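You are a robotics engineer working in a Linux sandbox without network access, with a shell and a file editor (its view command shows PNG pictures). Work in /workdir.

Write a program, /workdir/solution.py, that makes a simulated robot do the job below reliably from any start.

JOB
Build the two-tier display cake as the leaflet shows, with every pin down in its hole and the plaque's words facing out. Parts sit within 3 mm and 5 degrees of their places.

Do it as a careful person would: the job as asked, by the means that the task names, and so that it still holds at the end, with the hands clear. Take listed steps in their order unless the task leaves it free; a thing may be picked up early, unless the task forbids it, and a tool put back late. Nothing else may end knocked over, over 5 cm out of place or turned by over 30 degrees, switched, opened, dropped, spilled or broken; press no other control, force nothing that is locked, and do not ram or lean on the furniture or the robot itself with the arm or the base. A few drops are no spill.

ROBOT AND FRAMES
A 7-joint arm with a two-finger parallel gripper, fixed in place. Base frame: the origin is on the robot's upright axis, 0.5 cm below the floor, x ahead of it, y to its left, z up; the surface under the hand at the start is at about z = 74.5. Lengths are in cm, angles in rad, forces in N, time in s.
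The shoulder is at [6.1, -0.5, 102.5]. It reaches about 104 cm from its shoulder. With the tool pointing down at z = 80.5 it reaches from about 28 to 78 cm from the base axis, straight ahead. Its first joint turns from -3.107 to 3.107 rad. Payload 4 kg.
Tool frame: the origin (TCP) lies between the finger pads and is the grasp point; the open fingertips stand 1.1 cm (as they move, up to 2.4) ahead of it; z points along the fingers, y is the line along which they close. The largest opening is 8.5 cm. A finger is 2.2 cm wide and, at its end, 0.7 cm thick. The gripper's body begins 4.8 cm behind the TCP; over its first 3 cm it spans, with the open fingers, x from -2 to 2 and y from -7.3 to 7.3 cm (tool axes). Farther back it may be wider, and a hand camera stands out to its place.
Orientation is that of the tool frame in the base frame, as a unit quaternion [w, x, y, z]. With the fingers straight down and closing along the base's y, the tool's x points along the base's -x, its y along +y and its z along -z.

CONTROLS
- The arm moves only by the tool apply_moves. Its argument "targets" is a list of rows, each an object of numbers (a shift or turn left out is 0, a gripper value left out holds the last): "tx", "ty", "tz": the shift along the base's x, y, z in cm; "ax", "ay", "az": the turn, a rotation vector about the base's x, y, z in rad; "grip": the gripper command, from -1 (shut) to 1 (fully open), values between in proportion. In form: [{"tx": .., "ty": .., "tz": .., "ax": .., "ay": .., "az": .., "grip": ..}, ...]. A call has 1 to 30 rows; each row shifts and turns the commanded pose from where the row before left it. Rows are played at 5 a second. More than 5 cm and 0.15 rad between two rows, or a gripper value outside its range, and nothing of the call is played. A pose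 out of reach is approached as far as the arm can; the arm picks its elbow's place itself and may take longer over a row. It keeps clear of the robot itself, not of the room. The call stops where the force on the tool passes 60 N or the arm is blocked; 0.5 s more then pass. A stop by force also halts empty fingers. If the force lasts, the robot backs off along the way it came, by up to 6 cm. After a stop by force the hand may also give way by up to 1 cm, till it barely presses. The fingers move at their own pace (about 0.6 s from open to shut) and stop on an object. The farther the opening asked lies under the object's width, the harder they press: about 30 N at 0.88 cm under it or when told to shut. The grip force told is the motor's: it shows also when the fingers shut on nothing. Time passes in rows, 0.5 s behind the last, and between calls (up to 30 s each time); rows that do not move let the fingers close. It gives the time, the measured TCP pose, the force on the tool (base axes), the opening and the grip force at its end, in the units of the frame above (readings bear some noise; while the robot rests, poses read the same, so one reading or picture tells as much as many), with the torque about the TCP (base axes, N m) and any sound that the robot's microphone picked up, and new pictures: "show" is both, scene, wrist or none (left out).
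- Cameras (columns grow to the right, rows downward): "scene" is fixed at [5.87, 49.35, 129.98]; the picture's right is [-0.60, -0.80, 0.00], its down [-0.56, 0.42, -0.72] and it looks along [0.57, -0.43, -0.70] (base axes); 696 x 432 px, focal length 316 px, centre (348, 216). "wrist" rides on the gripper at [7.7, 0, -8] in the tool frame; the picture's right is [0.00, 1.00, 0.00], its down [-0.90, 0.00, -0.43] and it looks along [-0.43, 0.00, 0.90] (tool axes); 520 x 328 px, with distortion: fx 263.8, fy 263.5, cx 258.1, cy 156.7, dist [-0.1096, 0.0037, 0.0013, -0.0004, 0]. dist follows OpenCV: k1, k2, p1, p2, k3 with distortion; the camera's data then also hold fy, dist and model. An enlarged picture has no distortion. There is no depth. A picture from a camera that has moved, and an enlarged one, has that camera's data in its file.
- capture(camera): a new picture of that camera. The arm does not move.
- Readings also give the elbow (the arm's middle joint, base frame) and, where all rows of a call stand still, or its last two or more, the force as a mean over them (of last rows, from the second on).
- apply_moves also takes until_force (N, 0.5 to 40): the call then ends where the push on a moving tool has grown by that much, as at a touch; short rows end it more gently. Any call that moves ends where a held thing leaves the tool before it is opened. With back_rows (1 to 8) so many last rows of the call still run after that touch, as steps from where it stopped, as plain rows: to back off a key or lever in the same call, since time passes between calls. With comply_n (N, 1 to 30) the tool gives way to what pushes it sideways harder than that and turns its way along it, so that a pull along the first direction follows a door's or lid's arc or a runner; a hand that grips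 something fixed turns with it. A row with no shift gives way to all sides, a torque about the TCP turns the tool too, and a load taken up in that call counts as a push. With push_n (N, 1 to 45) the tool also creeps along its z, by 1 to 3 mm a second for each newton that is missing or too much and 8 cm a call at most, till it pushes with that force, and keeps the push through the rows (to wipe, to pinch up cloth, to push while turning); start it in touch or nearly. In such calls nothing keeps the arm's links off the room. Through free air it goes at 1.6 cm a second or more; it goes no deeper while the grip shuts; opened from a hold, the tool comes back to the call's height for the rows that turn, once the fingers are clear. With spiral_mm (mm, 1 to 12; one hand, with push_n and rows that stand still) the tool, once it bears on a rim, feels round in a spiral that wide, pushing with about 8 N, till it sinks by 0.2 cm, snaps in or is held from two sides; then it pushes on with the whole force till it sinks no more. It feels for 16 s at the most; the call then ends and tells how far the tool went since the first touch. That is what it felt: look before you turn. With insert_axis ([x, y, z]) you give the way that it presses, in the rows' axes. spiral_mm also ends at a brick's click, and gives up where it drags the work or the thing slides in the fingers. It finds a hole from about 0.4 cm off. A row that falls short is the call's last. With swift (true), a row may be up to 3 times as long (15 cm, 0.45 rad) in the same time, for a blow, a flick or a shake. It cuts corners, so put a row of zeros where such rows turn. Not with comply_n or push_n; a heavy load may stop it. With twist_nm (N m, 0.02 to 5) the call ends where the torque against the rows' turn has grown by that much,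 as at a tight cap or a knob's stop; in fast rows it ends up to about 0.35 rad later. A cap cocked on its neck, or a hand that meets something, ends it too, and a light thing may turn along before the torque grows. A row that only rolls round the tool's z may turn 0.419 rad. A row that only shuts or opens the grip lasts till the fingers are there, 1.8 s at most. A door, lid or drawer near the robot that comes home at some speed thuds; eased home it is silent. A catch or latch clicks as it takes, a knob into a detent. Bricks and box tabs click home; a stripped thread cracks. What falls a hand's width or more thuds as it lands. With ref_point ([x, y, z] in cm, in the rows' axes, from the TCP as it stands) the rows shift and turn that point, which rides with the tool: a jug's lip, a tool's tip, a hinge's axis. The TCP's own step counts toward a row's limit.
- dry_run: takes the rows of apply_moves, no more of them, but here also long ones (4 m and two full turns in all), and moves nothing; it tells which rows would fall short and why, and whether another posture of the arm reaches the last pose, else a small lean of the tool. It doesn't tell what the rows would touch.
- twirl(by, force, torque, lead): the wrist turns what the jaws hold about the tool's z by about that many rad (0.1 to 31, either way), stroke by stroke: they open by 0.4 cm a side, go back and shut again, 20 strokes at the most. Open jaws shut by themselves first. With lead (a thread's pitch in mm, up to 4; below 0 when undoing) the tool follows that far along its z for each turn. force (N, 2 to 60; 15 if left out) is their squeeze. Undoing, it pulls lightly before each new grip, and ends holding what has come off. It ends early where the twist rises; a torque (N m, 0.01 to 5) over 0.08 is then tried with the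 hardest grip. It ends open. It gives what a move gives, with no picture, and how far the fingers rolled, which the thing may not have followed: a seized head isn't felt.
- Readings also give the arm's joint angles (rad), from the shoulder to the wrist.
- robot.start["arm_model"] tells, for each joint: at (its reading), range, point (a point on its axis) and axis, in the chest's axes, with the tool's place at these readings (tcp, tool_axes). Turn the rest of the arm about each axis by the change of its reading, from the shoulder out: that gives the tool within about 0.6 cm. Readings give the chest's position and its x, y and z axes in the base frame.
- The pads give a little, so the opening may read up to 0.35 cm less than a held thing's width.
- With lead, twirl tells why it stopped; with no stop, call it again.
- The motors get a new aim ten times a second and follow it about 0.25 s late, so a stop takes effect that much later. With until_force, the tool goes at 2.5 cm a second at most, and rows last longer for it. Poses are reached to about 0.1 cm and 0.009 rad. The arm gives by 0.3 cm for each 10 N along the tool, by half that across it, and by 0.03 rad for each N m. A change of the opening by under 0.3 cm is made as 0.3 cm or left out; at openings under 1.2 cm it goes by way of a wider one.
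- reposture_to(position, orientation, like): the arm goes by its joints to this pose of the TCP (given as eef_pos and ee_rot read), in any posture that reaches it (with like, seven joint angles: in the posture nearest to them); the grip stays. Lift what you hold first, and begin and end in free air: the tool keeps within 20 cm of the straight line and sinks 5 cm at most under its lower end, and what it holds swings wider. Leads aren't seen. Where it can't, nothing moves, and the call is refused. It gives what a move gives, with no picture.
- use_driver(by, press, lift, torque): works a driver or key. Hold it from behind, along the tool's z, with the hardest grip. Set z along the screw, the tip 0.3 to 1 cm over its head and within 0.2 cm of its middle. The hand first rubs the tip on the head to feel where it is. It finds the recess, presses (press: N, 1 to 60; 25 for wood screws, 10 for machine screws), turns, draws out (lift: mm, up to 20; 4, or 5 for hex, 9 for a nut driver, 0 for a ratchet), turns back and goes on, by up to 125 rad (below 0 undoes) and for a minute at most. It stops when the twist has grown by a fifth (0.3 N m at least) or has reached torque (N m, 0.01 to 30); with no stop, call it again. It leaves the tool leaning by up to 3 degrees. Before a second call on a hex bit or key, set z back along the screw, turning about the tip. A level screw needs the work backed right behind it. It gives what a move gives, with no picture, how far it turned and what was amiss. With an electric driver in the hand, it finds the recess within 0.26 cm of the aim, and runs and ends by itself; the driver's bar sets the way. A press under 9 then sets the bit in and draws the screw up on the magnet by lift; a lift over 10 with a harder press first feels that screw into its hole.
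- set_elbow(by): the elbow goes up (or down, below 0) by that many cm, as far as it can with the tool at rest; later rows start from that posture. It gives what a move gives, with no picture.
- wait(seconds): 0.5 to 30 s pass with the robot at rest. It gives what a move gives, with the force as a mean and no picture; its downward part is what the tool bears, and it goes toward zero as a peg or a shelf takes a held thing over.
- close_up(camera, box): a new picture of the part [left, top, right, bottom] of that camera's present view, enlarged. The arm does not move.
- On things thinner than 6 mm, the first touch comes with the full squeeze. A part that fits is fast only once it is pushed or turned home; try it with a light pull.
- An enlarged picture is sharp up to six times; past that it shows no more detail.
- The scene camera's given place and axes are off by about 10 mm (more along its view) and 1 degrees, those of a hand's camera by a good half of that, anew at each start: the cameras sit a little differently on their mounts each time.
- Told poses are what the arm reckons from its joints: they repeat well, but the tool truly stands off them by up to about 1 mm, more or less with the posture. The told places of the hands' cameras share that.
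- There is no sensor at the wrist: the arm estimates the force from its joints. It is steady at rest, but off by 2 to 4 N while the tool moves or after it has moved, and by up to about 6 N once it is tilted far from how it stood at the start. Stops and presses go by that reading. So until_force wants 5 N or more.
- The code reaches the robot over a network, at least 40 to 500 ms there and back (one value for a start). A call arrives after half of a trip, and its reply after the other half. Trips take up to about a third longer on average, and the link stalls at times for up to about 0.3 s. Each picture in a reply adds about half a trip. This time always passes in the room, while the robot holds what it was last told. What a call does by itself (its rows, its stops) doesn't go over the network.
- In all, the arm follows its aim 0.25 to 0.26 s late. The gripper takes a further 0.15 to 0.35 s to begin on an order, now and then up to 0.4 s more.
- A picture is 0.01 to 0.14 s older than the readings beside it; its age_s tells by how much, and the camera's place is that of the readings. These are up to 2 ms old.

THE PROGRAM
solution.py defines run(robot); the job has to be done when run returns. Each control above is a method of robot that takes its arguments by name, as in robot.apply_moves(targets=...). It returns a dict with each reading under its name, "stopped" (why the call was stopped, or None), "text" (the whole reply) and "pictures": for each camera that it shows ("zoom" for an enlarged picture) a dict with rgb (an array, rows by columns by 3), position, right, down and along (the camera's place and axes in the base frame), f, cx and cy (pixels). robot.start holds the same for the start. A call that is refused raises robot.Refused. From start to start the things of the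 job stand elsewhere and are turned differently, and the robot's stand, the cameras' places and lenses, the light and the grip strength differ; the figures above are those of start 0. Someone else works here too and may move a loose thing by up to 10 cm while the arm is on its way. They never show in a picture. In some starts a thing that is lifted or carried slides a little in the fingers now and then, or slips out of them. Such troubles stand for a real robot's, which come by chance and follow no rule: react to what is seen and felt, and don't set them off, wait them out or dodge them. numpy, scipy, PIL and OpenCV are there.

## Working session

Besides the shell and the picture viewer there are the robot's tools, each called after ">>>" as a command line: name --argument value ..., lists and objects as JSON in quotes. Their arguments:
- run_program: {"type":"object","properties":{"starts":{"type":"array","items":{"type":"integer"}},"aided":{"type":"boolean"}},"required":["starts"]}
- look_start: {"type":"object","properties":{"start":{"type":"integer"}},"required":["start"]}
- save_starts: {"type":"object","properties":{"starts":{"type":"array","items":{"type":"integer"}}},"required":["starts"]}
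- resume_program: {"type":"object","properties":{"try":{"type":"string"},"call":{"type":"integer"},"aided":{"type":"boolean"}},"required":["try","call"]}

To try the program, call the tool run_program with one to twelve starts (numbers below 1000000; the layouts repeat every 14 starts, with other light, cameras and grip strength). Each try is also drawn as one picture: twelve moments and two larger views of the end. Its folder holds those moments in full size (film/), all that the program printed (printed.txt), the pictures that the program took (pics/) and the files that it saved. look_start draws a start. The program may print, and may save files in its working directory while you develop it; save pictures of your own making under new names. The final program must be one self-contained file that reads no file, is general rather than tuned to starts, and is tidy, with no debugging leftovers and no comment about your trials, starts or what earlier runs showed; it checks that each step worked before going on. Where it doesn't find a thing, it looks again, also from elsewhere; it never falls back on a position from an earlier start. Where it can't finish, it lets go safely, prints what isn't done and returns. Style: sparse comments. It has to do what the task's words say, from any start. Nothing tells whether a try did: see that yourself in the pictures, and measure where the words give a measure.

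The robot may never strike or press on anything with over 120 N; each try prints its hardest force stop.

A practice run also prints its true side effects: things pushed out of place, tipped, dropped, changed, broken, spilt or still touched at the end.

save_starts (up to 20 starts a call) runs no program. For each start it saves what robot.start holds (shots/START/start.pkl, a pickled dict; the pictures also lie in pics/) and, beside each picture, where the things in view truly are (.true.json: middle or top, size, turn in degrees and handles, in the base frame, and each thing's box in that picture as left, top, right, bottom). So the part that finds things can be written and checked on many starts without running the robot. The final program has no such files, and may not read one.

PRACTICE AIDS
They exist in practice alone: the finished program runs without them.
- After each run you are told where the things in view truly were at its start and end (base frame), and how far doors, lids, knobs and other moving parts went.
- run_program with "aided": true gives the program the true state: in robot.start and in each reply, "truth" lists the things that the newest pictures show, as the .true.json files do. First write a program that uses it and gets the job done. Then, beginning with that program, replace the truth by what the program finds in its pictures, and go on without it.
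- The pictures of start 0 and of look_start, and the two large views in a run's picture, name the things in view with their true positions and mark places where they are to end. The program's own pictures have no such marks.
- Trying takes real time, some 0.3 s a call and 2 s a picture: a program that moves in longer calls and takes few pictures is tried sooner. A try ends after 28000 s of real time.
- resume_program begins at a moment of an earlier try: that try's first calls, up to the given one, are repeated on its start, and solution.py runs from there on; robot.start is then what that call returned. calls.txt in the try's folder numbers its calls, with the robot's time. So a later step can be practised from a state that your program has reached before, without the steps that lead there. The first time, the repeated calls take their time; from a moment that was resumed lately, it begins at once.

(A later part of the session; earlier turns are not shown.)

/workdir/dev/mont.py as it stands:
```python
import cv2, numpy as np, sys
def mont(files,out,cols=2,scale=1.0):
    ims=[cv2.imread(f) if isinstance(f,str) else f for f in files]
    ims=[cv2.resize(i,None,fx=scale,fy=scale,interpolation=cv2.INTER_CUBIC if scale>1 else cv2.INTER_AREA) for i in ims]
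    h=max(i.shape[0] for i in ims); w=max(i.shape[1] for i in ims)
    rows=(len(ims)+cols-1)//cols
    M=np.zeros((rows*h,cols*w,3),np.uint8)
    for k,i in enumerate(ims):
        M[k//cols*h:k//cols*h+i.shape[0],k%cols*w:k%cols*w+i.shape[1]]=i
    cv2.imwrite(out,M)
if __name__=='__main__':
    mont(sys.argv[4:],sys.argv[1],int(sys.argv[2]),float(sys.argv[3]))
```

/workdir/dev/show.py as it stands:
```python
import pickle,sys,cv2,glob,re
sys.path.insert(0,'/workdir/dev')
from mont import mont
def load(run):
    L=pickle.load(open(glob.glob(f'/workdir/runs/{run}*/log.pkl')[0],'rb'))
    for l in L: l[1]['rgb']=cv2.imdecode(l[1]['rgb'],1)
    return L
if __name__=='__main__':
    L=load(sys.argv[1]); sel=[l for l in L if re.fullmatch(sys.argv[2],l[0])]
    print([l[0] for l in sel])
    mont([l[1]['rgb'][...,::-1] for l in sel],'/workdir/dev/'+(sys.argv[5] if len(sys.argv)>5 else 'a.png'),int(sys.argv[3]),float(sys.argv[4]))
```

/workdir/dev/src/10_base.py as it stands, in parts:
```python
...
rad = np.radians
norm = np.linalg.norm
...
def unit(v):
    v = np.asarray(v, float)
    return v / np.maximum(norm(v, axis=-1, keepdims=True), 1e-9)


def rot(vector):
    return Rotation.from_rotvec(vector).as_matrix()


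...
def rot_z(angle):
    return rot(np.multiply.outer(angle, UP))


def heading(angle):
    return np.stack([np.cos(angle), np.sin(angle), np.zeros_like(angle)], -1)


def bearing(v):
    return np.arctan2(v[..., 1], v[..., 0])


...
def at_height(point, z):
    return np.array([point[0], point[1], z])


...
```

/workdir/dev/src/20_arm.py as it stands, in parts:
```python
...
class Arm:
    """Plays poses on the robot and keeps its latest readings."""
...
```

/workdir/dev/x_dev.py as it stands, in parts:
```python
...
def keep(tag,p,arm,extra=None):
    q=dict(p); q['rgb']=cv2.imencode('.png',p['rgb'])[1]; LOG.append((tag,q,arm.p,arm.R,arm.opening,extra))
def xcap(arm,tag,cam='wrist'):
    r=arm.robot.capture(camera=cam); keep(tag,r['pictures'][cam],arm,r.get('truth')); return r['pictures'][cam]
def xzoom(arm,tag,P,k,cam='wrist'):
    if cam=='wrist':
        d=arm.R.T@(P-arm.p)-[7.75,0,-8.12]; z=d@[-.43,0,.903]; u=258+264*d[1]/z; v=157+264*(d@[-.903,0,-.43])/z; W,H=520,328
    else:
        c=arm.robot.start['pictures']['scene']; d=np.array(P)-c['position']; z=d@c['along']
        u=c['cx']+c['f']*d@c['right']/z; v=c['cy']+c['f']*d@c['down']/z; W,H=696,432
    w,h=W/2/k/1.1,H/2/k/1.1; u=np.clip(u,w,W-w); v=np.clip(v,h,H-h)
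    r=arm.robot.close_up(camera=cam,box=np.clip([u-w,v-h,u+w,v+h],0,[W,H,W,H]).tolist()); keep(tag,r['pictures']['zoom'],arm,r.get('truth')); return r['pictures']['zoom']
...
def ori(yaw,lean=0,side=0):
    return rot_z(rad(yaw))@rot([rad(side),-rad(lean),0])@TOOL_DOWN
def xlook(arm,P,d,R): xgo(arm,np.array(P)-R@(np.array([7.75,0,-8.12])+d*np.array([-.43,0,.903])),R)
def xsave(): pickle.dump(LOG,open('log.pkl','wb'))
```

>>> run_program --starts '[3]' --aided true

```text
start 3: the program ran to its end; ended at 47 s after 59 calls; force stops 0; side effects: none; picture: runs/007_start3/film.png
truly, at the start (base frame, cm): large display cake middle [63.3, 17.7, 77.1], turned -87.0 degrees; wax strawberry middle [69.6, 56.8, 74.5], turned -2.0 degrees; green melon ball middle [64.4, 36.3, 75.0], turned 151.0 degrees; orange melon ball middle [65.5, 41.4, 74.2], turned -64.0 degrees; wax strawberry middle [40.2, 26.3, 74.5], turned 78.0 degrees; green melon ball middle [32.1, 49.3, 74.2], turned 152.0 degrees; orange melon ball middle [50.7, 22.5, 74.2], turned 119.0 degrees; wax strawberry middle [40.0, 4.4, 74.5], turned 54.0 degrees; green melon ball middle [28.7, 51.4, 74.4], turned -99.0 degrees; orange melon ball middle [66.9, 30.2, 74.7], turned -127.0 degrees; cake pillar middle [47.9, -0.9, 76.3], turned 17.0 degrees; cake pillar middle [45.3, -11.6, 76.3], turned 15.0 degrees; cake pillar middle [73.7, 0.9, 76.3], turned -157.0 degrees; small display cake middle [84.5, -0.2, 78.1], turned -87.0 degrees; birthday candle middle [59.9, -24.6, 77.7], turned 112.0 degrees; birthday candle middle [57.4, -5.8, 77.7], turned 112.0 degrees
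truly, at the end (base frame, cm): large display cake middle [63.3, 17.7, 77.1], turned -87.0 degrees; wax strawberry middle [69.6, 56.8, 74.5], turned -2.0 degrees; green melon ball middle [64.4, 36.3, 75.0], turned 151.0 degrees; orange melon ball middle [65.5, 41.4, 74.2], turned -64.0 degrees; wax strawberry middle [40.2, 26.3, 74.5], turned 78.0 degrees; green melon ball middle [32.1, 49.3, 74.2], turned 152.0 degrees; orange melon ball middle [50.7, 22.5, 74.2], turned 119.0 degrees; wax strawberry middle [40.0, 4.4, 74.5], turned 54.0 degrees; green melon ball middle [28.7, 51.4, 74.4], turned -99.0 degrees; orange melon ball middle [66.9, 30.2, 74.7], turned -127.0 degrees; cake pillar middle [47.9, -0.9, 76.3], turned 17.0 degrees; cake pillar middle [45.3, -11.6, 76.3], turned 15.0 degrees; cake pillar middle [73.7, 0.9, 76.3], turned -157.0 degrees; small display cake middle [84.5, -0.2, 78.1], turned -87.0 degrees; birthday candle middle [59.9, -24.6, 77.7], turned 112.0 degrees; birthday candle middle [57.4, -5.8, 77.7], turned 112.0 degrees
 ]
[0, 0, 0] sum [0. 0. 0.] eef [-0.02  0.04  0.02] cam [-0.03  0.06  0.  ] [-0.004  0.     0.   ] [-0.003  0.    -0.   ]
[0.04, 0, 0] sum [0.04 0.   0.  ] eef [0.04 0.03 0.03] cam [0.04 0.07 0.  ] [-0.004  0.     0.   ] [-0.003  0.     0.001]
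[0.04, 0, 0] sum [0.08 0.   0.  ] eef [-0.01  0.03  0.03] cam [-0.01  0.07  0.  ] [-0.004  0.     0.   ] [-0.003  0.     0.001]
[0.04, 0, 0] sum [0.12 0.   0.  ] eef [-0.06  0.03  0.03] cam [-0.05  0.07  0.  ] [-0.004  0.     0.   ] [-0.003  0.     0.001]
[0.1, 0, 0] sum [0.22 0.   0.  ] eef [-0.01  0.02  0.04] cam [0.01 0.06 0.03] [-0.004  0.     0.   ] [-0.003  0.     0.001]
[-0.05, 0, 0] sum [0.17 0.   0.  ] eef [0.03 0.02 0.03] cam [0.05 0.06 0.03] [-0.004  0.     0.   ] [-0.003  0.     0.001]
[-0.05, 0, 0] sum [0.12 0.   0.  ] eef [-0.    0.03  0.03] cam [-0.    0.07  0.01] [-0.004  0.     0.   ] [-0.003  0.     0.   ]
[-0.1, 0, 0] sum [0.02 0.   0.  ] eef [-0.01  0.04  0.03] cam [0.01 0.07 0.02] [-0.004  0.     0.   ] [-0.004  0.     0.   ]
[0, 0.05, 0] sum [0.02 0.05 0.  ] eef [ 0.   -0.01  0.03] cam [0.01 0.02 0.02] [-0.004  0.     0.   ] [-0.004  0.     0.   ]
[0, 0.05, 0] sum [0.02 0.1  0.  ] eef [0.   0.04 0.05] cam [0.02 0.1  0.04] [-0.004  0.     0.002] [-0.004  0.     0.   ]
[0, 0.1, 0] sum [0.02 0.2  0.  ] eef [0.03 0.04 0.06] cam [0.02 0.09 0.01] [-0.004  0.     0.002] [-0.004  0.     0.   ]
[0, -0.1, 0] sum [0.02 0.1  0.  ] eef [0.01 0.02 0.02] cam [-0.    0.09  0.02] [-0.004  0.     0.   ] [-0.003  0.     0.   ]
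[0, 0, -0.3] sum [ 0.02  0.1  -0.3 ] eef [0.01 0.04 0.02] cam [0.   0.08 0.01] [-0.004  0.     0.002] [-0.003  0.001  0.   ]
[0, 0, -0.3] sum [ 0.02  0.1  -0.6 ] eef [0.03 0.06 0.03] cam [0.03 0.08 0.02] [-0.004  0.     0.002] [-0.003  0.     0.001]
[0, 0, -0.3] sum [ 0.02  0.1  -0.9 ] eef [ 0.03  0.07 -0.  ] cam [ 0.03  0.09 -0.02] [-0.004  0.     0.002] [-0.004  0.001  0.001]
[0, 0, -1] sum [ 0.02  0.1  -1.9 ] eef [0.01 0.04 0.02] cam [0.   0.06 0.03] [-0.004  0.002  0.002] [-0.004  0.001  0.001]
[0, 0, -1] sum [ 0.02  0.1  -2.9 ] eef [0.04 0.06 0.05] cam [0.02 0.09 0.06] [-0.004  0.     0.   ] [-0.003  0.001  0.   ]
[0, 0, -1] sum [ 0.02  0.1  -3.9 ] eef [0.   0.06 0.01] cam [0.01 0.08 0.  ] [-0.004  0.     0.   ] [-0.003  0.001  0.   ]
[0, 0, 1] sum [ 0.02  0.1  -2.9 ] eef [-0.03  0.03  0.02] cam [-0.05  0.07  0.02] [-0.004  0.     0.002] [-0.004 -0.     0.   ]
[0, 0, 1] sum [ 0.02  0.1  -1.9 ] eef [-0.06  0.02  0.03] cam [-0.04  0.04  0.02] [-0.004 -0.002  0.   ] [-0.004 -0.001  0.   ]
```

```bash
cd /workdir; R=$(ls -d runs/* | tail -1); cut -c1-250 $R/printed.txt | head -20; python3 dev/show.py $(basename $R) pole 3 1
```

```text
go True [ 42  10 108] [0.   0.01 0.1 ] [ 0.002  0.    -0.001] [ 0.7   0.15  0.52  1.59 -0.08  1.41  0.09] 0.56 None
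[ 0.705  0.154  0.524  1.593 -0.079  1.414  0.089] [ 42.    10.05 108.13]
go True [ 42  10 105] [ 0.    0.02 -0.01] [-0.001 -0.003 -0.006] [-0.7   0.95 -0.37  1.81 -0.95  1.74  2.63] -0.01 None
go True [ 42  10 115] [ 0.02 -0.03  0.02] [0.003 0.005 0.004] [-0.78  1.32 -0.88  1.81 -1.03  1.77  2.42] -0.51 None
go True [ 35  10 115] [-0.02  0.01 -0.05] [-0.    -0.006 -0.003] [-0.74  1.44 -1.05  1.8  -0.8   1.79  2.11] -0.59 None
go True [ 42  10 108] [ 0.02 -0.02  0.02] [ 0.001 -0.004  0.001] [-0.17  0.18 -0.53  1.57  0.09  1.41 -0.11] 0.56 None
[35, 56, 100] every row is in reach
[35, 56, 112] would fall short: row 2 (row 2: joint 6 at its end (1 is at the shoulder); short by 2.0 cm and 0.035 rad; no clear posture reaches the last pose from here; it does with the tool turned by [0.244, -0.087, 0.0] rad about the base axes)
[40, 60, 85] every row is in reach
[10, 45, 112] every row is in reach
[-8, 35, 105] every row is in reach
[20, 50, 118] every row is in reach
go True [ 45.   5. 100.] [-0.03  0.02 -0.05] [-0.004  0.004 -0.002] [-0.21  0.28 -0.44  1.71  0.13  1.18 -0.26] 0.79 None
[0, 0, 0] sum [0. 0. 0.] eef [-0.03  0.04  0.01] cam [-0.03  0.06  0.  ] [-0.004  0.     0.   ] [-0.003  0.    -0.   ]
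[0, 0, 0] sum [0. 0. 0.] eef [-0.02  0.04  0.02] cam [-0.03  0.06  0.  ] [-0.004  0.     0.   ] [-0.003  0.    -0.   ]
[0.04, 0, 0] sum [0.04 0.   0.  ] eef [0.04 0.03 0.03] cam [0.04 0.07 0.  ] [-0.004  0.     0.   ] [-0.003  0.     0.001]
[0.04, 0, 0] sum [0.08 0.   0.  ] eef [-0.01  0.03  0.03] cam [-0.01  0.07  0.  ] [-0.004  0.     0.   ] [-0.003  0.     0.001]
[0.04, 0, 0] sum [0.12 0.   0.  ] eef [-0.06  0.03  0.03] cam [-0.05  0.07  0.  ] [-0.004  0.     0.   ] [-0.003  0.     0.001]
[0.1, 0, 0] sum [0.22 0.   0.  ] eef [-0.01  0.02  0.04] cam [0.01 0.06 0.03] [-0.004  0.     0.   ] [-0.003  0.     0.001]
[-0.05, 0, 0] sum [0.17 0.   0.  ] eef [0.03 0.02 0.03] cam [0.05 0.06 0.03] [-0.004  0.     0.   ] [-0.003  0.     0.001]
['pole', 'pole', 'pole']
```

View /workdir/dev/a.png

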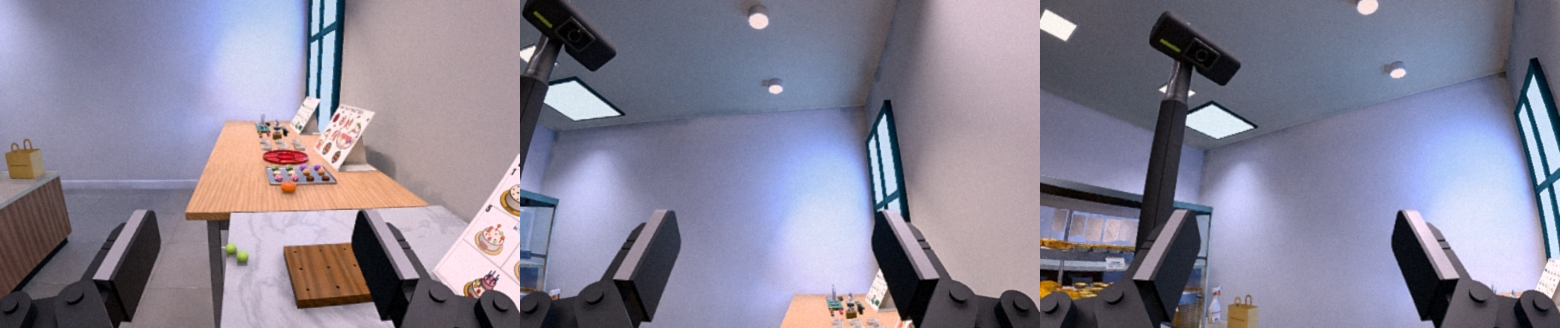

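```bash
cd /workdir
cat dev/src/10_base.py dev/src/20_arm.py dev/x_dev.py > solution.py; cat >> solution.py <<'E'
def run(robot):
    a=Arm(robot)
    import io,contextlib
    try:
      with contextlib.redirect_stdout(open('out.txt','w')):
        keep('scene',robot.start['pictures']['scene'],a,robot.start['truth'])
        C=np.array([t for t in robot.start['truth'] if t['name'].startswith('large')][0]['centre']); top=C+[0,0,3.9]
        az=bearing(C-a.kin.shoulder); S=a.kin.shoulder
        for r,lean,offs in ((46,2,(50,20,-20,-55)),(54,25,(-56,-28,0,25,50)),(58,48,(45,22,0,-22,-45))):
            for o in offs:
                y=min(np.degrees(az)+o,100); xlook(a,at_height(S+r*heading(rad(y)),115),0,ori(y,lean)); xcap(a,'survey')
        y=np.degrees(az)
        for d,tw,lean,side in ((26,0,25,0),(17,0,25,0),(17,0,0,0),(17,-70,0,0),(17,-140,0,0),(17,70,0,0),(17,140,0,0),(19,0,55,0),(19,0,25,25),(19,0,25,-25)):
            R=ori(y,lean,side); R=rot_z(rad(tw))@R
            xlook(a,top,d,R); xcap(a,'cal')
        xzoom(a,'z1',top,1.1);xzoom(a,'z2',top+[2,1,0],2.5)
    finally:
        xsave()
E
```

```text
(no output)
```

>>> run_program --starts '[14,15,16,17,18,19,20]' --aided true

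```text
start 14: the program ran to its end; ended at 67 s after 50 calls; force stops 0; side effects: none; picture: runs/008_start14/film.png
truly, at the start (base frame, cm): large display cake middle [52.3, 22.6, 78.6], turned -81.0 degrees; wax strawberry middle [48.2, 36.3, 76.0], turned 117.0 degrees; green melon ball middle [33.0, 44.6, 76.3], turned -68.0 degrees; orange melon ball middle [33.9, 56.9, 75.9], turned -174.0 degrees; wax strawberry middle [54.6, 56.0, 76.0], turned 171.0 degrees; green melon ball middle [67.0, 45.4, 76.3], turned -117.0 degrees; orange melon ball middle [60.0, 46.1, 75.7], turned 134.0 degrees; wax strawberry middle [36.8, 24.9, 76.1], turned 91.0 degrees; green melon ball middle [48.4, 39.4, 76.5], turned -111.0 degrees; orange melon ball middle [26.6, 41.1, 75.7], turned 93.0 degrees; cake pillar middle [54.5, -26.7, 77.8], turned -32.0 degrees; cake pillar middle [55.3, -7.2, 77.8], turned -52.0 degrees; cake pillar middle [37.6, 16.7, 77.8], turned -59.0 degrees; small display cake middle [66.4, 1.1, 79.6], turned -143.0 degrees; birthday candle middle [41.1, -17.7, 79.2], turned 98.0 degrees; birthday candle middle [43.2, 1.2, 79.2], turned 98.0 degrees
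truly, at the end (base frame, cm): large display cake middle [52.3, 22.6, 78.6], turned -81.0 degrees; wax strawberry middle [48.2, 36.3, 76.0], turned 117.0 degrees; green melon ball middle [33.0, 44.6, 76.3], turned -68.0 degrees; orange melon ball middle [33.9, 56.9, 75.9], turned -174.0 degrees; wax strawberry middle [54.6, 56.0, 76.0], turned 171.0 degrees; green melon ball middle [67.0, 45.4, 76.3], turned -117.0 degrees; orange melon ball middle [60.0, 46.1, 75.7], turned 134.0 degrees; wax strawberry middle [36.8, 24.9, 76.1], turned 91.0 degrees; green melon ball middle [48.4, 39.4, 76.5], turned -111.0 degrees; orange melon ball middle [26.6, 41.1, 75.7], turned 93.0 degrees; cake pillar middle [54.5, -26.7, 77.8], turned -32.0 degrees; cake pillar middle [55.3, -7.2, 77.8], turned -52.0 degrees; cake pillar middle [37.6, 16.7, 77.8], turned -59.0 degrees; small display cake middle [66.4, 1.1, 79.6], turned -143.0 degrees; birthday candle middle [41.1, -17.7, 79.2], turned 98.0 degrees; birthday candle middle [43.2, 1.2, 79.2], turned 98.0 degrees

start 15: the program ran to its end; ended at 68 s after 50 calls; force stops 0; side effects: none; picture: runs/008_start15/film.png
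truly, at the start (base frame, cm): large display cake middle [45.1, -36.4, 77.7], turned -126.0 degrees; wax strawberry middle [49.8, 5.4, 75.1], turned -42.0 degrees; green melon ball middle [70.4, 0.2, 75.3], turned -31.0 degrees; orange melon ball middle [59.0, -32.4, 74.9], turned 113.0 degrees; wax strawberry middle [81.8, -12.3, 75.1], turned -89.0 degrees; green melon ball middle [48.1, -6.4, 74.9], turned 58.0 degrees; orange melon ball middle [20.5, -33.1, 74.8], turned 179.0 degrees; wax strawberry middle [49.7, -21.1, 75.1], turned 17.0 degrees; green melon ball middle [41.8, 0.7, 75.6], turned 49.0 degrees; orange melon ball middle [69.5, -6.9, 75.6], turned -173.0 degrees; cake pillar middle [7.9, -63.8, 74.8], turned 122.0 degrees; cake pillar middle [15.2, -73.9, 77.0], turned 106.0 degrees; cake pillar middle [8.5, -67.3, 76.9], turned 60.0 degrees; small display cake middle [47.1, -65.8, 78.8], turned -98.0 degrees; birthday candle middle [10.7, -57.8, 78.3], turned 50.0 degrees; birthday candle middle [26.1, -46.8, 78.3], turned 50.0 degrees
truly, at the end (base frame, cm): large display cake middle [45.1, -36.4, 77.7], turned -126.0 degrees; green melon ball middle [70.4, 0.2, 75.3], turned -31.0 degrees; orange melon ball middle [59.0, -32.4, 74.9], turned 113.0 degrees; wax strawberry middle [81.8, -12.3, 75.1], turned -89.0 degrees; orange melon ball middle [20.5, -33.1, 74.8], turned 179.0 degrees; wax strawberry middle [49.7, -21.1, 75.1], turned 17.0 degrees; green melon ball middle [41.8, 0.7, 75.6], turned 49.0 degrees; orange melon ball middle [69.5, -6.9, 75.6], turned -173.0 degrees; cake pillar middle [7.9, -63.8, 74.8], turned 122.0 degrees; cake pillar middle [15.2, -73.9, 77.0], turned 106.0 degrees; cake pillar middle [8.5, -67.3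, 76.9], turned 60.0 degrees; small display cake middle [47.1, -65.8, 78.8], turned -98.0 degrees; birthday candle middle [10.7, -57.8, 78.3], turned 50.0 degrees; birthday candle middle [26.1, -46.8, 78.3], turned 50.0 degrees; birthday candle middle [23.1, -50.3, 78.3], turned 50.0 degrees; birthday candle middle [20.2, -53.8, 78.3], turned 50.0 degrees

start 16: the program ran to its end; ended at 89 s after 51 calls; force stops 0; side effects: none; picture: runs/008_start16/film.png
truly, at the start (base frame, cm): large display cake middle [63.3, 2.9, 78.6], turned -116.0 degrees; wax strawberry middle [43.8, 23.7, 76.0], turned 130.0 degrees; green melon ball middle [53.5, 23.7, 77.4], turned -55.0 degrees; orange melon ball middle [55.6, 41.1, 75.7], turned -37.0 degrees; wax strawberry middle [56.0, 45.8, 76.0], turned 81.0 degrees; green melon ball middle [76.0, 30.6, 75.7], turned -169.0 degrees; orange melon ball middle [66.5, 40.8, 76.5], turned 78.0 degrees; wax strawberry middle [65.8, 37.9, 76.0], turned -177.0 degrees; green melon ball middle [54.5, 16.4, 75.7], turned -35.0 degrees; orange melon ball middle [46.1, -6.4, 75.7], turned 176.0 degrees; cake pillar middle [32.8, -22.5, 77.8], turned 41.0 degrees; cake pillar middle [63.4, -39.4, 77.8], turned 5.0 degrees; cake pillar middle [35.9, -11.0, 77.8], turned -21.0 degrees; small display cake middle [61.6, -21.9, 79.6], turned -116.0 degrees; birthday candle middle [37.7, -31.2, 79.2], turned 66.0 degrees; birthday candle middle [49.4, -16.2, 79.2], turned 66.0 degrees
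truly, at the end (base frame, cm): large display cake middle [68.7, -2.1, 78.6], turned -115.0 degrees; wax strawberry middle [43.8, 23.7, 76.0], turned 130.0 degrees; green melon ball middle [53.5, 23.7, 77.4], turned -55.0 degrees; orange melon ball middle [55.6, 41.1, 75.7], turned -37.0 degrees; wax strawberry middle [56.0, 45.8, 76.0], turned 81.0 degrees; green melon ball middle [76.0, 30.6, 75.7], turned -169.0 degrees; orange melon ball middle [66.5, 40.8, 76.5], turned 78.0 degrees; wax strawberry middle [65.8, 37.9, 76.0], turned -177.0 degrees; green melon ball middle [54.5, 16.4, 75.8], turned -35.0 degrees; orange melon ball middle [46.1, -6.4, 75.7], turned 176.0 degrees; cake pillar middle [32.8, -22.5, 77.8], turned 41.0 degrees; cake pillar middle [63.4, -39.4, 77.8], turned 5.0 degrees; cake pillar middle [35.9, -11.0, 77.8], turned -21.0 degrees; small display cake middle [61.6, -21.9, 79.6], turned -116.0 degrees; birthday candle middle [37.7, -31.2, 79.2], turned 66.0 degrees; birthday candle middle [49.4, -16.2, 79.2], turned 66.0 degrees

start 17: the program ran to its end; ended at 72 s after 50 calls; force stops 0; side effects: none; picture: runs/008_start17/film.png
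truly, at the start (base frame, cm): large display cake middle [63.3, 17.7, 78.6], turned -87.0 degrees; wax strawberry middle [69.6, 56.8, 76.0], turned -2.0 degrees; green melon ball middle [64.4, 36.3, 76.5], turned 151.0 degrees; orange melon ball middle [65.5, 41.3, 75.7], turned -64.0 degrees; wax strawberry middle [40.2, 26.3, 76.0], turned 78.0 degrees; green melon ball middle [32.1, 49.3, 75.7], turned 152.0 degrees; orange melon ball middle [50.7, 22.5, 75.7], turned 119.0 degrees; wax strawberry middle [40.0, 4.4, 76.0], turned 54.0 degrees; green melon ball middle [28.7, 51.4, 75.9], turned -99.0 degrees; orange melon ball middle [66.9, 30.2, 76.2], turned -127.0 degrees; cake pillar middle [47.9, -0.9, 77.8], turned 17.0 degrees; cake pillar middle [45.3, -11.7, 77.8], turned 15.0 degrees; cake pillar middle [73.7, 0.8, 77.8], turned -157.0 degrees; small display cake middle [84.5, -0.2, 79.6], turned -87.0 degrees; birthday candle middle [59.9, -24.6, 79.2], turned 112.0 degrees; birthday candle middle [57.4, -5.8, 79.2], turned 112.0 degrees
truly, at the end (base frame, cm): large display cake middle [63.3, 17.7, 78.6], turned -87.0 degrees; wax strawberry middle [69.6, 56.8, 76.0], turned -2.0 degrees; green melon ball middle [64.4, 36.3, 76.5], turned 151.0 degrees; orange melon ball middle [65.5, 41.3, 75.7], turned -64.0 degrees; wax strawberry middle [40.2, 26.3, 76.0], turned 78.0 degrees; green melon ball middle [32.1, 49.3, 75.7], turned 152.0 degrees; orange melon ball middle [50.7, 22.5, 75.7], turned 119.0 degrees; wax strawberry middle [40.0, 4.4, 76.0], turned 54.0 degrees; green melon ball middle [28.7, 51.4, 75.9], turned -99.0 degrees; orange melon ball middle [66.9, 30.2, 76.2], turned -127.0 degrees; cake pillar middle [47.9, -0.9, 77.8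], turned 17.0 degrees; cake pillar middle [45.3, -11.7, 77.8], turned 15.0 degrees; cake pillar middle [73.7, 0.8, 77.8], turned -157.0 degrees; small display cake middle [84.5, -0.2, 79.6], turned -87.0 degrees; birthday candle middle [59.9, -24.6, 79.2], turned 112.0 degrees; birthday candle middle [57.4, -5.8, 79.2], turned 112.0 degrees

start 18: the program ran to its end; ended at 63 s after 50 calls; force stops 0; side effects: none; picture: runs/008_start18/film.png
truly, at the start (base frame, cm): large display cake middle [45.5, 45.9, 78.6], turned -57.0 degrees; wax strawberry middle [13.0, 73.5, 76.0], turned 128.0 degrees; green melon ball middle [35.1, 33.1, 76.5], turned -150.0 degrees; orange melon ball middle [6.1, 59.6, 76.0], turned 158.0 degrees; wax strawberry middle [20.1, 34.9, 76.0], turned 46.0 degrees; green melon ball middle [12.2, 50.4, 76.5], turned 168.0 degrees; orange melon ball middle [29.4, 87.7, 76.5], turned 82.0 degrees; wax strawberry middle [23.0, 85.6, 76.0], turned 32.0 degrees; green melon ball middle [44.7, 61.8, 75.7], turned -20.0 degrees; orange melon ball middle [39.0, 57.1, 76.5], turned 127.0 degrees; cake pillar middle [37.9, 10.1, 77.8], turned 46.0 degrees; cake pillar middle [36.2, 17.7, 77.8], turned -83.0 degrees; cake pillar middle [61.1, 1.8, 77.8], turned -175.0 degrees; small display cake middle [68.8, 27.6, 79.6], turned -34.0 degrees; birthday candle middle [50.5, 6.8, 79.2], turned 122.0 degrees; birthday candle middle [44.7, 24.9, 79.2], turned 122.0 degrees
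truly, at the end (base frame, cm): large display cake middle [45.5, 45.9, 78.6], turned -57.0 degrees; wax strawberry middle [13.0, 73.5, 76.0], turned 128.0 degrees; green melon ball middle [35.1, 33.1, 76.5], turned -150.0 degrees; orange melon ball middle [6.1, 59.6, 76.0], turned 158.0 degrees; wax strawberry middle [20.1, 34.9, 76.0], turned 46.0 degrees; green melon ball middle [12.2, 50.4, 76.5], turned 168.0 degrees; orange melon ball middle [29.4, 87.7, 76.5], turned 82.0 degrees; wax strawberry middle [23.0, 85.6, 76.0], turned 32.0 degrees; green melon ball middle [44.7, 61.8, 75.7], turned -20.0 degrees; orange melon ball middle [39.0, 57.1, 76.5], turned 127.0 degrees; cake pillar middle [37.9, 10.1, 77.8], turned 46.0 degrees; cake pillar middle [36.2, 17.7, 77.8], turned -83.0 degrees; small display cake middle [68.8, 27.6, 79.6], turned -34.0 degrees; birthday candle middle [50.5, 6.8, 79.2], turned 122.0 degrees; birthday candle middle [44.7, 24.9, 79.2], turned 122.0 degrees; candle stand middle [47.6, 15.9, 75.8], turned -58.0 degrees

start 19: the program ran to its end; ended at 67 s after 50 calls; force stops 0; side effects: none; picture: runs/008_start19/film.png
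truly, at the start (base frame, cm): large display cake middle [40.8, 43.6, 77.4], turned -55.0 degrees; wax strawberry middle [34.7, 60.7, 74.9], turned -145.0 degrees; green melon ball middle [12.6, 50.8, 75.3], turned -95.0 degrees; orange melon ball middle [4.5, 54.9, 75.3], turned -138.0 degrees; wax strawberry middle [27.6, 73.4, 74.8], turned -150.0 degrees; green melon ball middle [-4.5, 70.1, 74.5], turned 142.0 degrees; orange melon ball middle [10.4, 78.3, 74.5], turned 66.0 degrees; wax strawberry middle [41.2, 63.9, 74.9], turned -176.0 degrees; green melon ball middle [28.6, 38.1, 75.3], turned -10.0 degrees; orange melon ball middle [16.3, 35.4, 74.5], turned 158.0 degrees; cake pillar middle [37.9, 11.2, 76.6], turned 27.0 degrees; cake pillar middle [64.4, -1.3, 76.6], turned -16.0 degrees; cake pillar middle [30.4, 24.2, 76.6], turned -16.0 degrees; small display cake middle [65.1, 34.1, 78.4], turned 49.0 degrees; birthday candle middle [51.5, 4.5, 78.0], turned 125.0 degrees; birthday candle middle [44.7, 22.2, 78.0], turned 125.0 degrees
truly, at the end (base frame, cm): large display cake middle [40.8, 43.6, 77.4], turned -55.0 degrees; wax strawberry middle [34.7, 60.7, 74.9], turned -145.0 degrees; green melon ball middle [12.6, 50.8, 75.3], turned -95.0 degrees; orange melon ball middle [4.5, 54.9, 75.3], turned -138.0 degrees; wax strawberry middle [27.6, 73.4, 74.8], turned -150.0 degrees; green melon ball middle [-4.5, 70.1, 74.5], turned 142.0 degrees; orange melon ball middle [10.4, 78.3, 74.5], turned 66.0 degrees; wax strawberry middle [41.2, 63.9, 74.9], turned -176.0 degrees; green melon ball middle [28.6, 38.1, 75.3], turned -10.0 degrees; orange melon ball middle [16.3, 35.4, 74.5], turned 158.0 degrees; cake pillar middle [37.9, 11.2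, 76.6], turned 27.0 degrees; cake pillar middle [64.4, -1.3, 76.6], turned -16.0 degrees; cake pillar middle [30.4, 24.2, 76.6], turned -16.0 degrees; small display cake middle [65.1, 34.1, 78.4], turned 49.0 degrees; birthday candle middle [51.5, 4.5, 78.0], turned 125.0 degrees; birthday candle middle [44.7, 22.2, 78.0], turned 125.0 degrees

start 20: the program ran to its end; ended at 70 s after 50 calls; force stops 0; side effects: none; picture: runs/008_start20/film.png
truly, at the start (base frame, cm): large display cake middle [45.7, 52.4, 77.8], turned 125.0 degrees; wax strawberry middle [41.8, 71.2, 75.3], turned -77.0 degrees; green melon ball middle [25.6, 48.5, 74.9], turned -36.0 degrees; orange melon ball middle [14.5, 55.7, 75.7], turned -108.0 degrees; wax strawberry middle [19.7, 83.4, 75.2], turned -168.0 degrees; green melon ball middle [11.9, 55.4, 75.7], turned -179.0 degrees; orange melon ball middle [12.1, 52.9, 75.1], turned 122.0 degrees; wax strawberry middle [27.5, 84.5, 75.2], turned 5.0 degrees; green melon ball middle [5.9, 73.5, 75.7], turned 30.0 degrees; orange melon ball middle [32.2, 49.4, 75.7], turned -24.0 degrees; cake pillar middle [31.5, 28.4, 77.0], turned 171.0 degrees; cake pillar middle [28.8, 33.1, 77.0], turned 72.0 degrees; cake pillar middle [63.8, 14.8, 77.0], turned 126.0 degrees; small display cake middle [58.7, 35.2, 78.8], turned -125.0 degrees; birthday candle middle [48.9, 11.0, 78.4], turned 128.0 degrees; birthday candle middle [41.3, 28.3, 78.4], turned 128.0 degrees
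truly, at the end (base frame, cm): large display cake middle [45.7, 52.4, 77.8], turned 125.0 degrees; wax strawberry middle [41.8, 71.2, 75.3], turned -77.0 degrees; wax strawberry middle [19.7, 83.4, 75.2], turned -168.0 degrees; green melon ball middle [11.9, 55.4, 75.7], turned -179.0 degrees; wax strawberry middle [27.5, 84.5, 75.2], turned 5.0 degrees; green melon ball middle [5.9, 73.5, 75.7], turned 30.0 degrees; orange melon ball middle [32.2, 49.4, 75.7], turned -24.0 degrees; cake pillar middle [63.8, 14.8, 77.0], turned 126.0 degrees; small display cake middle [58.7, 35.2, 78.8], turned -125.0 degrees; birthday candle middle [48.9, 11.0, 78.4], turned 128.0 degrees; birthday candle middle [41.3, 28.3, 78.4], turned 128.0 degrees; birthday candle middle [44.1, 24.7, 78.4], turned 128.0 degrees; birthday candle middle [46.9, 21.1, 78.4], turned 128.0 degrees; birthday candle middle [49.7, 17.4, 78.4], turned 128.0 degrees; birthday candle middle [52.6, 13.8, 78.4], turned 128.0 degrees; birthday plaque middle [68.2, 21.8, 77.3], turned -82.0 degrees
```

```bash
cd /workdir; ls runs; grep -h False runs/*/out.txt | cut -c1-200; python3 dev/show.py '*start15' survey 4 0.9
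```

```text
002_start11
003_start0
005_start0
006_start3
007_start3
008_start14
008_start15
008_start16
008_start17
008_start18
008_start19
008_start20
go False [ 15.3  37.4 106.6] [13.59 -5.71  1.87] [-0.022 -0.022  0.584] [ 3.07 -0.48  1.64  1.57  0.49  1.52  0.48] 0.63 None
go False [ 18.2  48.9 104.4] [16.78 -7.59  0.15] [ 0.016 -0.001 -0.361] [ 3.06 -0.61  1.56  1.78  0.93  1.06 -0.77] 0.46 None
go False [ 25.2  55.7 103.8] [  9.3  -13.54   0.68] [-0.321  0.171 -0.25 ] [ 3.06 -0.58  1.59  1.8   0.9   0.99 -0.75] -0.2 None
go False [45.9 19.5 88. ] [1.24 0.65 0.3 ] [-0.355  0.017  0.266] [ 2.86 -1.72  1.03  2.53  2.08  2.05 -1.02] -0.84 None
go False [ -0.2  38.  106.6] [29.63 -6.51  1.03] [-0.018 -0.038  0.612] [ 3.06 -0.55  1.56  1.59  0.57  1.54  0.83] 0.63 None
go False [ 19.6  36.  106.6] [ 9.53 -4.43  1.11] [-0.022 -0.035  1.087] [ 3.06 -0.56  1.54  1.59  0.58  1.54  0.77] 0.63 None
go False [ 19.7  48.5 104.4] [15.44 -7.4   0.07] [ 0.008 -0.001 -0.346] [ 3.06 -0.54  1.64  1.78  0.84  1.   -0.7 ] 0.46 None
go False [ -2.1  49.7 104.4] [37.08 -8.54  0.12] [ 0.007  0.002 -0.774] [ 3.06 -0.54  1.64  1.78  0.84  1.   -0.7 ] 0.46 None
go False [  1.6  58.7 103.8] [ 33.28 -17.27   0.82] [-0.379  0.107 -0.676] [ 3.06 -0.54  1.64  1.78  0.84  0.99 -0.7 ] -0.2 None
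go False [ 24.9  55.7 103.8] [  9.93 -14.08   0.82] [-0.337  0.173 -0.271] [ 3.06 -0.54  1.63  1.79  0.85  0.98 -0.7 ] -0.2 None
go False [43.3 43.3 97.9] [ 3.93 -3.63  0.74] [ 0.035 -0.039 -0.09 ] [ 3.06 -0.88  1.6   1.74  1.29  1.13 -0.95] 0.33 None
go False [43.2 43.3 88.9] [ 3.93 -3.4   9.39] [ 0.04 -0.03 -0.09] [ 3.06 -0.91  1.58  1.74  1.31  1.15 -0.96] 0.07 None
go False [45.2 45.6 89.7] [ 1.97 -5.69  8.53] [ 0.358 -0.329 -0.09 ] [ 3.06 -0.91  1.58  1.74  1.31  1.14 -0.96] 0.65 None
go False [45.1 46.1 89.7] [ 2.09 -6.18  8.51] [ 0.108 -0.5    1.099] [ 3.06 -0.91  1.59  1.74  1.31  1.15 -0.97] 0.63 None
go False [45.5 46.3 89.7] [ 1.68 -6.54  8.29] [-0.218 -0.56   2.24 ] [ 3.06 -0.88  1.63  1.74  1.28  1.11 -1.  ] 0.35 None
go False [45.7 45.5 89.7] [ 1.44 -5.7   8.27] [ 0.513 -0.053 -1.335] [ 3.06 -0.9   1.6   1.74  1.3   1.13 -1.  ] 0.63 None
go False [45.9 46.  89.7] [ 1.29 -6.18  8.2 ] [ 0.553  0.296 -2.469] [ 3.06 -0.86  1.66  1.74  1.24  1.07 -0.91] 0.35 None
go False [40.8 40.5 88. ] [ 1.76 -0.18  2.71] [-0.105  0.095 -0.021] [ 3.06 -1.11  1.64  2.28  2.13  1.13 -1.64] -0.84 None
go False [40.5 45.8 90. ] [ 4.26 -3.42  0.07] [0.378 0.475 0.124] [ 3.06 -1.16  1.58  1.77  1.36  1.06 -0.87] 0.45 None
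['survey', 'survey', 'survey', 'survey', 'survey', 'survey', 'survey', 'survey', 'survey', 'survey', 'survey', 'survey', 'survey', 'survey']
```

View /workdir/dev/a.png

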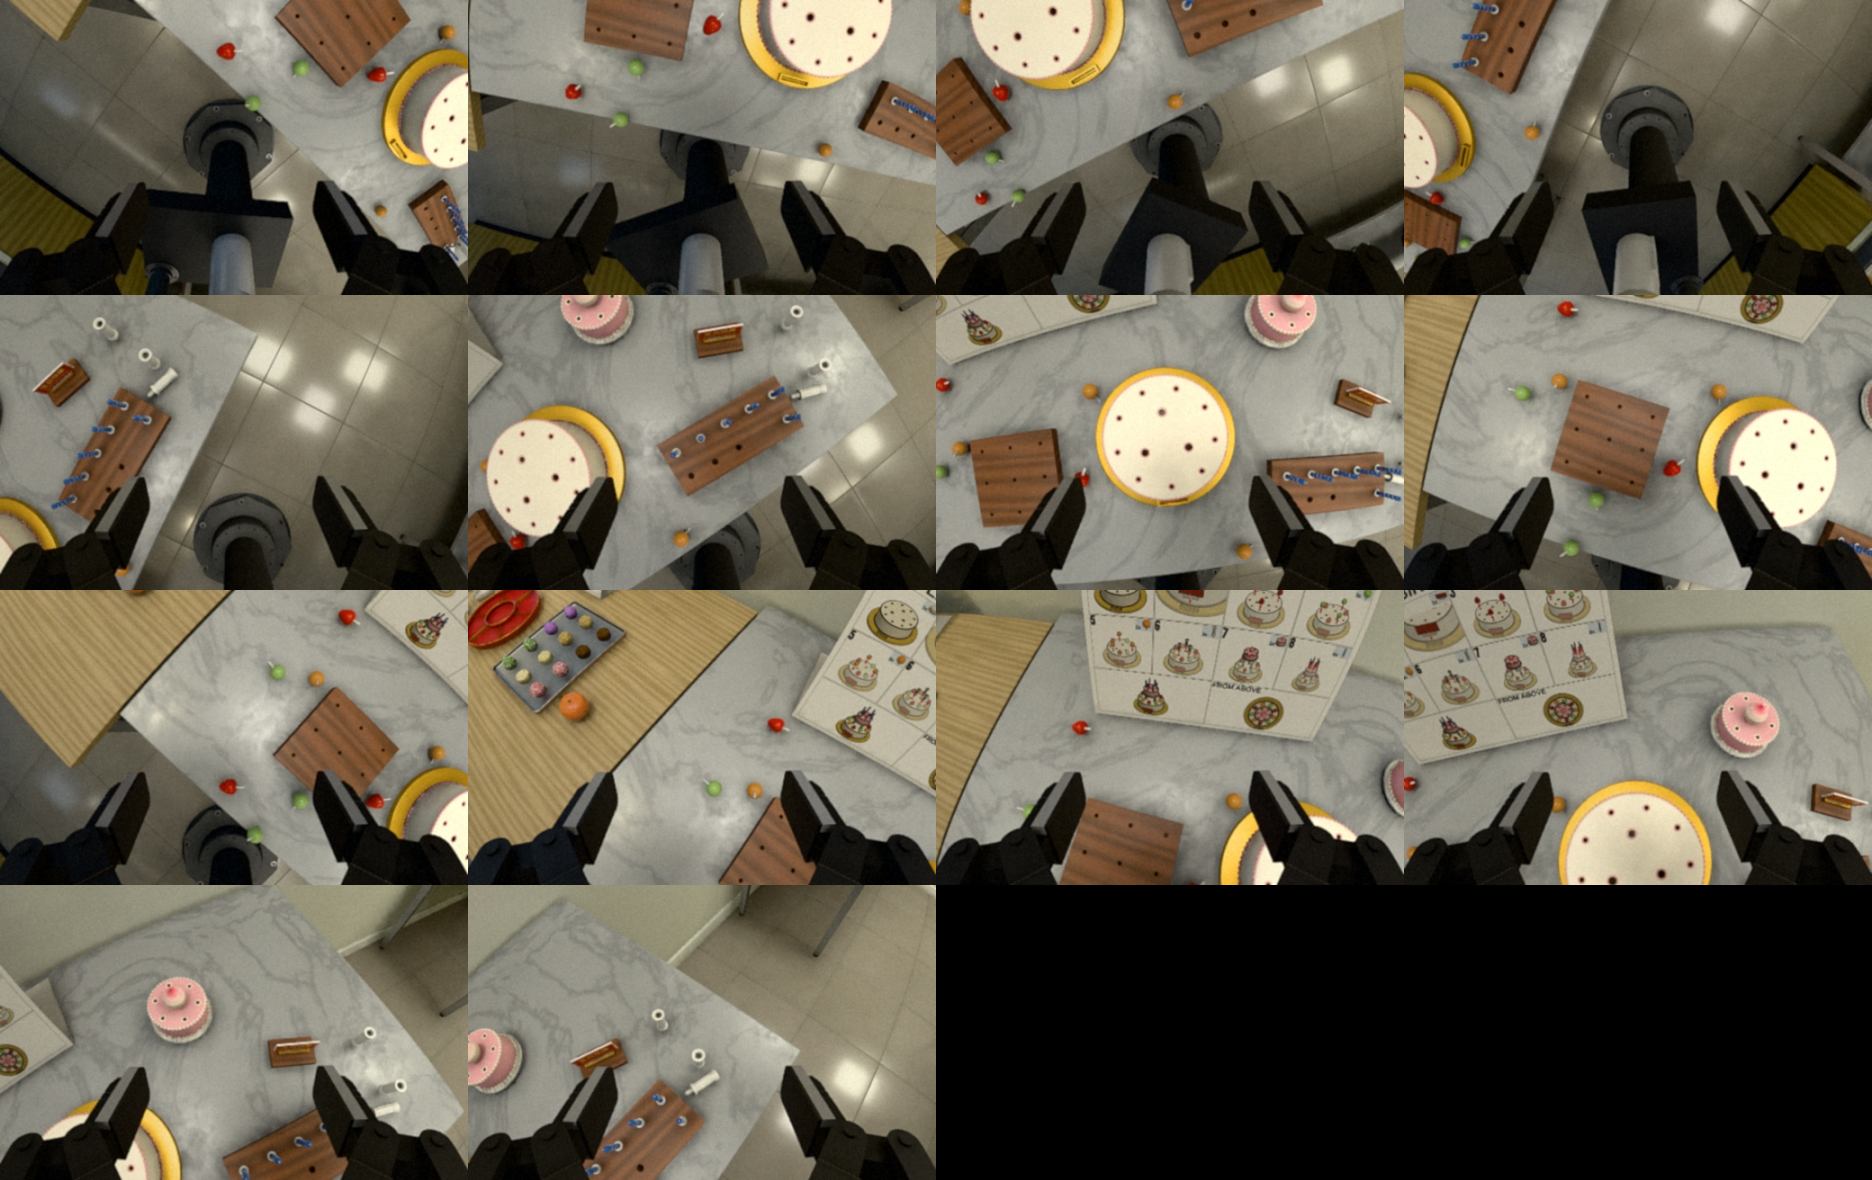

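```bash
cd /workdir
cat > dev/src/30_view.py <<'E'
# ---------------------------------------------------------------- pictures

CAMERA_PLACE = np.array([7.75, 0.0, -8.12])
CAMERA_AXES = np.array([[0, 1, 0], [-0.9028, 0, -0.43], [-0.43, 0, 0.9028]]).T


class Mount:
    """How a camera truly sits against its told place, in its own axes."""

    def __init__(self):
        self.set(np.zeros(6))

    def set(self, values):
        self.values, self.shift, self.turn = values, values[:3], rot(values[3:])


class View:
    """A picture with its camera model."""

    def __init__(self, picture, mount, gains=1.0, hand=None):
        self.picture, self.mount, self.hand = picture, mount, hand
        self.told_axes = np.array([picture["right"], picture["down"], picture["along"]], float).T
        self.focal = np.array([picture["f"], picture.get("fy") or picture["f"]])
        self.middle = np.array([picture["cx"], picture["cy"]])
        self.dist = np.array(picture["dist"], float) if "dist" in picture else np.zeros(5)
        self.size = np.array(picture["rgb"].shape[1::-1])
        self.balance(gains)

    def balance(self, gains):
        self.rgb = cv2.GaussianBlur((self.picture["rgb"] * gains).astype(np.float32), (0, 0), 0.7)

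    @property
    def origin(self):
        return self.picture["position"] + self.told_axes @ self.mount.shift

    @property
    def axes(self):
        return self.told_axes @ self.mount.turn

    def distort(self, xy):
        k1, k2, p1, p2, k3 = self.dist
        x, y = xy[..., 0], xy[..., 1]
        r2 = np.minimum(x * x + y * y, 2.6)
        scale = 1 + r2 * (k1 + r2 * (k2 + r2 * k3))
        return np.stack([x * scale + 2 * p1 * x * y + p2 * (r2 + 2 * x * x),
                         y * scale + 2 * p2 * x * y + p1 * (r2 + 2 * y * y)], -1)

    def project(self, points):
        local = (points - self.origin) @ self.axes
        xy = np.clip(local[..., :2] / np.maximum(local[..., 2:], 1e-3), -5, 5)
        return (self.distort(xy) if self.dist.any() else xy) * self.focal + self.middle

    def ray(self, pixels):
        seen = (np.asarray(pixels, float) - self.middle) / self.focal
        xy = seen
        for _ in range(15):
            xy = xy + seen - self.distort(xy)
        return unit(np.concatenate([xy, np.ones_like(xy[..., :1])], -1) @ self.axes.T)

    def on_level(self, pixels, z):
        ray = self.ray(pixels)
        return self.origin + ray * (z - self.origin[2]) / np.minimum(ray[..., 2:], -1e-3)

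    def scale(self, point):
        """Pixels to the cm at a point."""
        return self.focal[0] / max((point - self.origin) @ self.axes[:, 2], 1.0)

    def within(self, pixels, margin=2):
        return np.all((pixels >= margin) & (pixels <= self.size - 1 - margin), -1)

    def sample(self, image, pixels):
        where = [pixels[..., 1], pixels[..., 0]]
        if image.ndim == 2:
            return map_coordinates(image, where, order=1, mode="nearest")
        return np.stack([self.sample(image[..., k], pixels) for k in range(image.shape[2])], -1)


E
cat > dev/t_cal.py <<'E'
import sys,glob; sys.path.insert(0,'/workdir/dev')
from show import load
for f in sorted(glob.glob('/workdir/dev/src/[123]0*.py')): exec(open(f).read())
def dots(v,P,mode):
    s=v.scale(P); k=int(2.4*s)|1
    g=v.rgb[...,0 if mode==0 else 1]; bg=cv2.medianBlur(np.clip(g,0,255).astype(np.uint8),min(255,int(3.2*s)|1)).astype(np.float32)+1
    w=np.clip((.85-g/bg)/.25,0,1) if mode==0 else np.clip((.95-g/bg)/.1,0,1)
    n,lab,st,cen=cv2.connectedComponentsWithStats((w>.1).astype(np.uint8)); out=[]
    for i in range(1,n):
        x,y,W,H,A=st[i]
        if not .1*s*s<A<4*s*s or A<.6*W*H or x<2 or y<2 or x+W>518 or y+H>326: continue
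        ww=w[y:y+H,x:x+W]*(lab[y:y+H,x:x+W]==i); m=cv2.moments(ww)
        if (g/bg)[y:y+H,x:x+W].min()>.5: continue
        out.append([x+m['m10']/m['m00'],y+m['m01']/m['m00']])
    return np.array(out)
for s in (14,15,17,18,20):
  L=load(f'008_start{s}'); t=[t for t in L[0][5] if t['name'].startswith('large')][0]; C=np.array(t['centre'])+[0,0,3.9]; yaw=rad(t['yaw']-90)
  for mode in (0,1):
    M=Mount(); obs=[]
    for l in L[1:]:
        v=View(l[1],M); 
        if not v.within(v.project(C),30): continue
        d=dots(v,C,mode); X=v.on_level(d,C[2])-C; r=norm(X[:,:2],axis=1); a=np.degrees(bearing(X)-yaw)
        k=np.where(r>5.3,np.round(a/40)%9,9+np.round((a-60)/120)%3).astype(int); ok=(r<8.3)
        obs.append((l[0],v,d[ok],k[ok]))
    A=rad(np.r_[np.arange(9)*40,60,180,300])
    def res(x,tags=('cal','survey')):
        M.set(x[:6]); P=x[6:9]+heading(x[9]+A)*np.r_[[x[10]]*9,[x[11]]*3][:,None]
        return np.concatenate([(v.project(P[k])-d).ravel() for tg,v,d,k in obs if tg in tags])
    r=least_squares(res,np.r_[np.zeros(6),C,yaw,7.1,3.6],loss='cauchy',f_scale=.5)
    print(s,mode,r.x[:3].round(2),r.x[3:6].round(4),(r.x[6:9]-C).round(2),r.x[10:].round(3),np.median(abs(r.fun)).round(2),[ (np.median(res(r.x,(z,)).reshape(-1,2),axis=0)).round(2) for z in('z1','z2')],np.median(res(r.x,('cal',)).reshape(-1,2)[-8:],axis=0).round(2))
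  print([ (l[1]['f'],l[1]['cx'],l[1]['cy']) for l in L[-2:]])
E
python3 dev/t_cal.py
```

```text
14 0 [-0.03 -0.04 -0.84] [-0.0103 -0.0088 -0.0052] [-0.1  -0.04  0.03] [7.107 3.601] 0.16 [array([0.09, 0.5 ]), array([0.23, 1.06])] [0.3  0.23]
14 1 [-0.03 -0.03 -0.83] [-0.0099 -0.009  -0.0053] [-0.1  -0.03  0.05] [7.1   3.602] 0.15 [array([0.26, 0.59]), array([-0.13,  0.94])] [0.35 0.3 ]
[(277.3, 260.4, 163.4), (703.6, 269.9, 248.8)]
15 0 [ 0.04  0.29 -0.31] [0.0004 0.0069 0.0088] [-0.02  0.04  0.04] [7.115 3.606] 0.11 [array([-0.05, -0.19]), array([-0.74, -0.85])] [ 0.16 -0.05]
15 1 [ 0.04  0.3  -0.3 ] [0.0007 0.0066 0.0086] [0.   0.05 0.05] [7.111 3.61 ] 0.11 [array([-0.  , -0.15]), array([-0.63, -0.92])] [ 0.1  -0.07]
[(276.6, 258.0, 164.6), (701.0, 337.9, 188.0)]
17 0 [-0.01 -0.04  0.23] [-0.0147 -0.0071  0.0046] [-0.05  0.   -0.06] [7.099 3.603] 0.14 [array([-0.18,  0.15]), array([-1.21, -0.39])] [0.14 0.16]
17 1 [-0.   -0.03  0.23] [-0.0143 -0.0074  0.0044] [-0.04  0.01 -0.04] [7.099 3.601] 0.13 [array([-0.14,  0.17]), array([-0.93, -0.49])] [0.05 0.12]
[(277.3, 260.7, 164.6), (703.0, 283.9, 247.7)]
18 0 [-0.4  -0.14  0.66] [-0.0068  0.0035  0.0024] [-0.04 -0.04  0.  ] [7.1   3.595] 0.08 [array([-0.2 , -0.05]), array([-1.48, -0.86])] [-0.11  0.01]
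18 1 [-0.4  -0.14  0.67] [-0.0067  0.0034  0.0023] [-0.03 -0.03  0.02] [7.098 3.597] 0.07 [array([-0.16,  0.03]), array([-1.69, -0.84])] [-0.07  0.04]
[(276.7, 264.0, 161.5), (702.3, 230.6, 239.4)]
20 0 [ 0.14 -0.04  2.  ] [ 0.0035  0.0057 -0.0002] [ 0.07 -0.03  0.01] [7.097 3.598] 0.15 [array([ 0.16, -0.18]), array([-0.85, -1.28])] [ 0.31 -0.01]
20 1 [ 0.14 -0.03  2.01] [ 0.0035  0.0056 -0.0002] [ 0.08 -0.02  0.04] [7.095 3.599] 0.14 [array([ 0.2 , -0.19]), array([-0.38, -1.58])] [0.3  0.07]
[(277.0, 258.9, 163.6), (702.3, 231.4, 240.9)]
```

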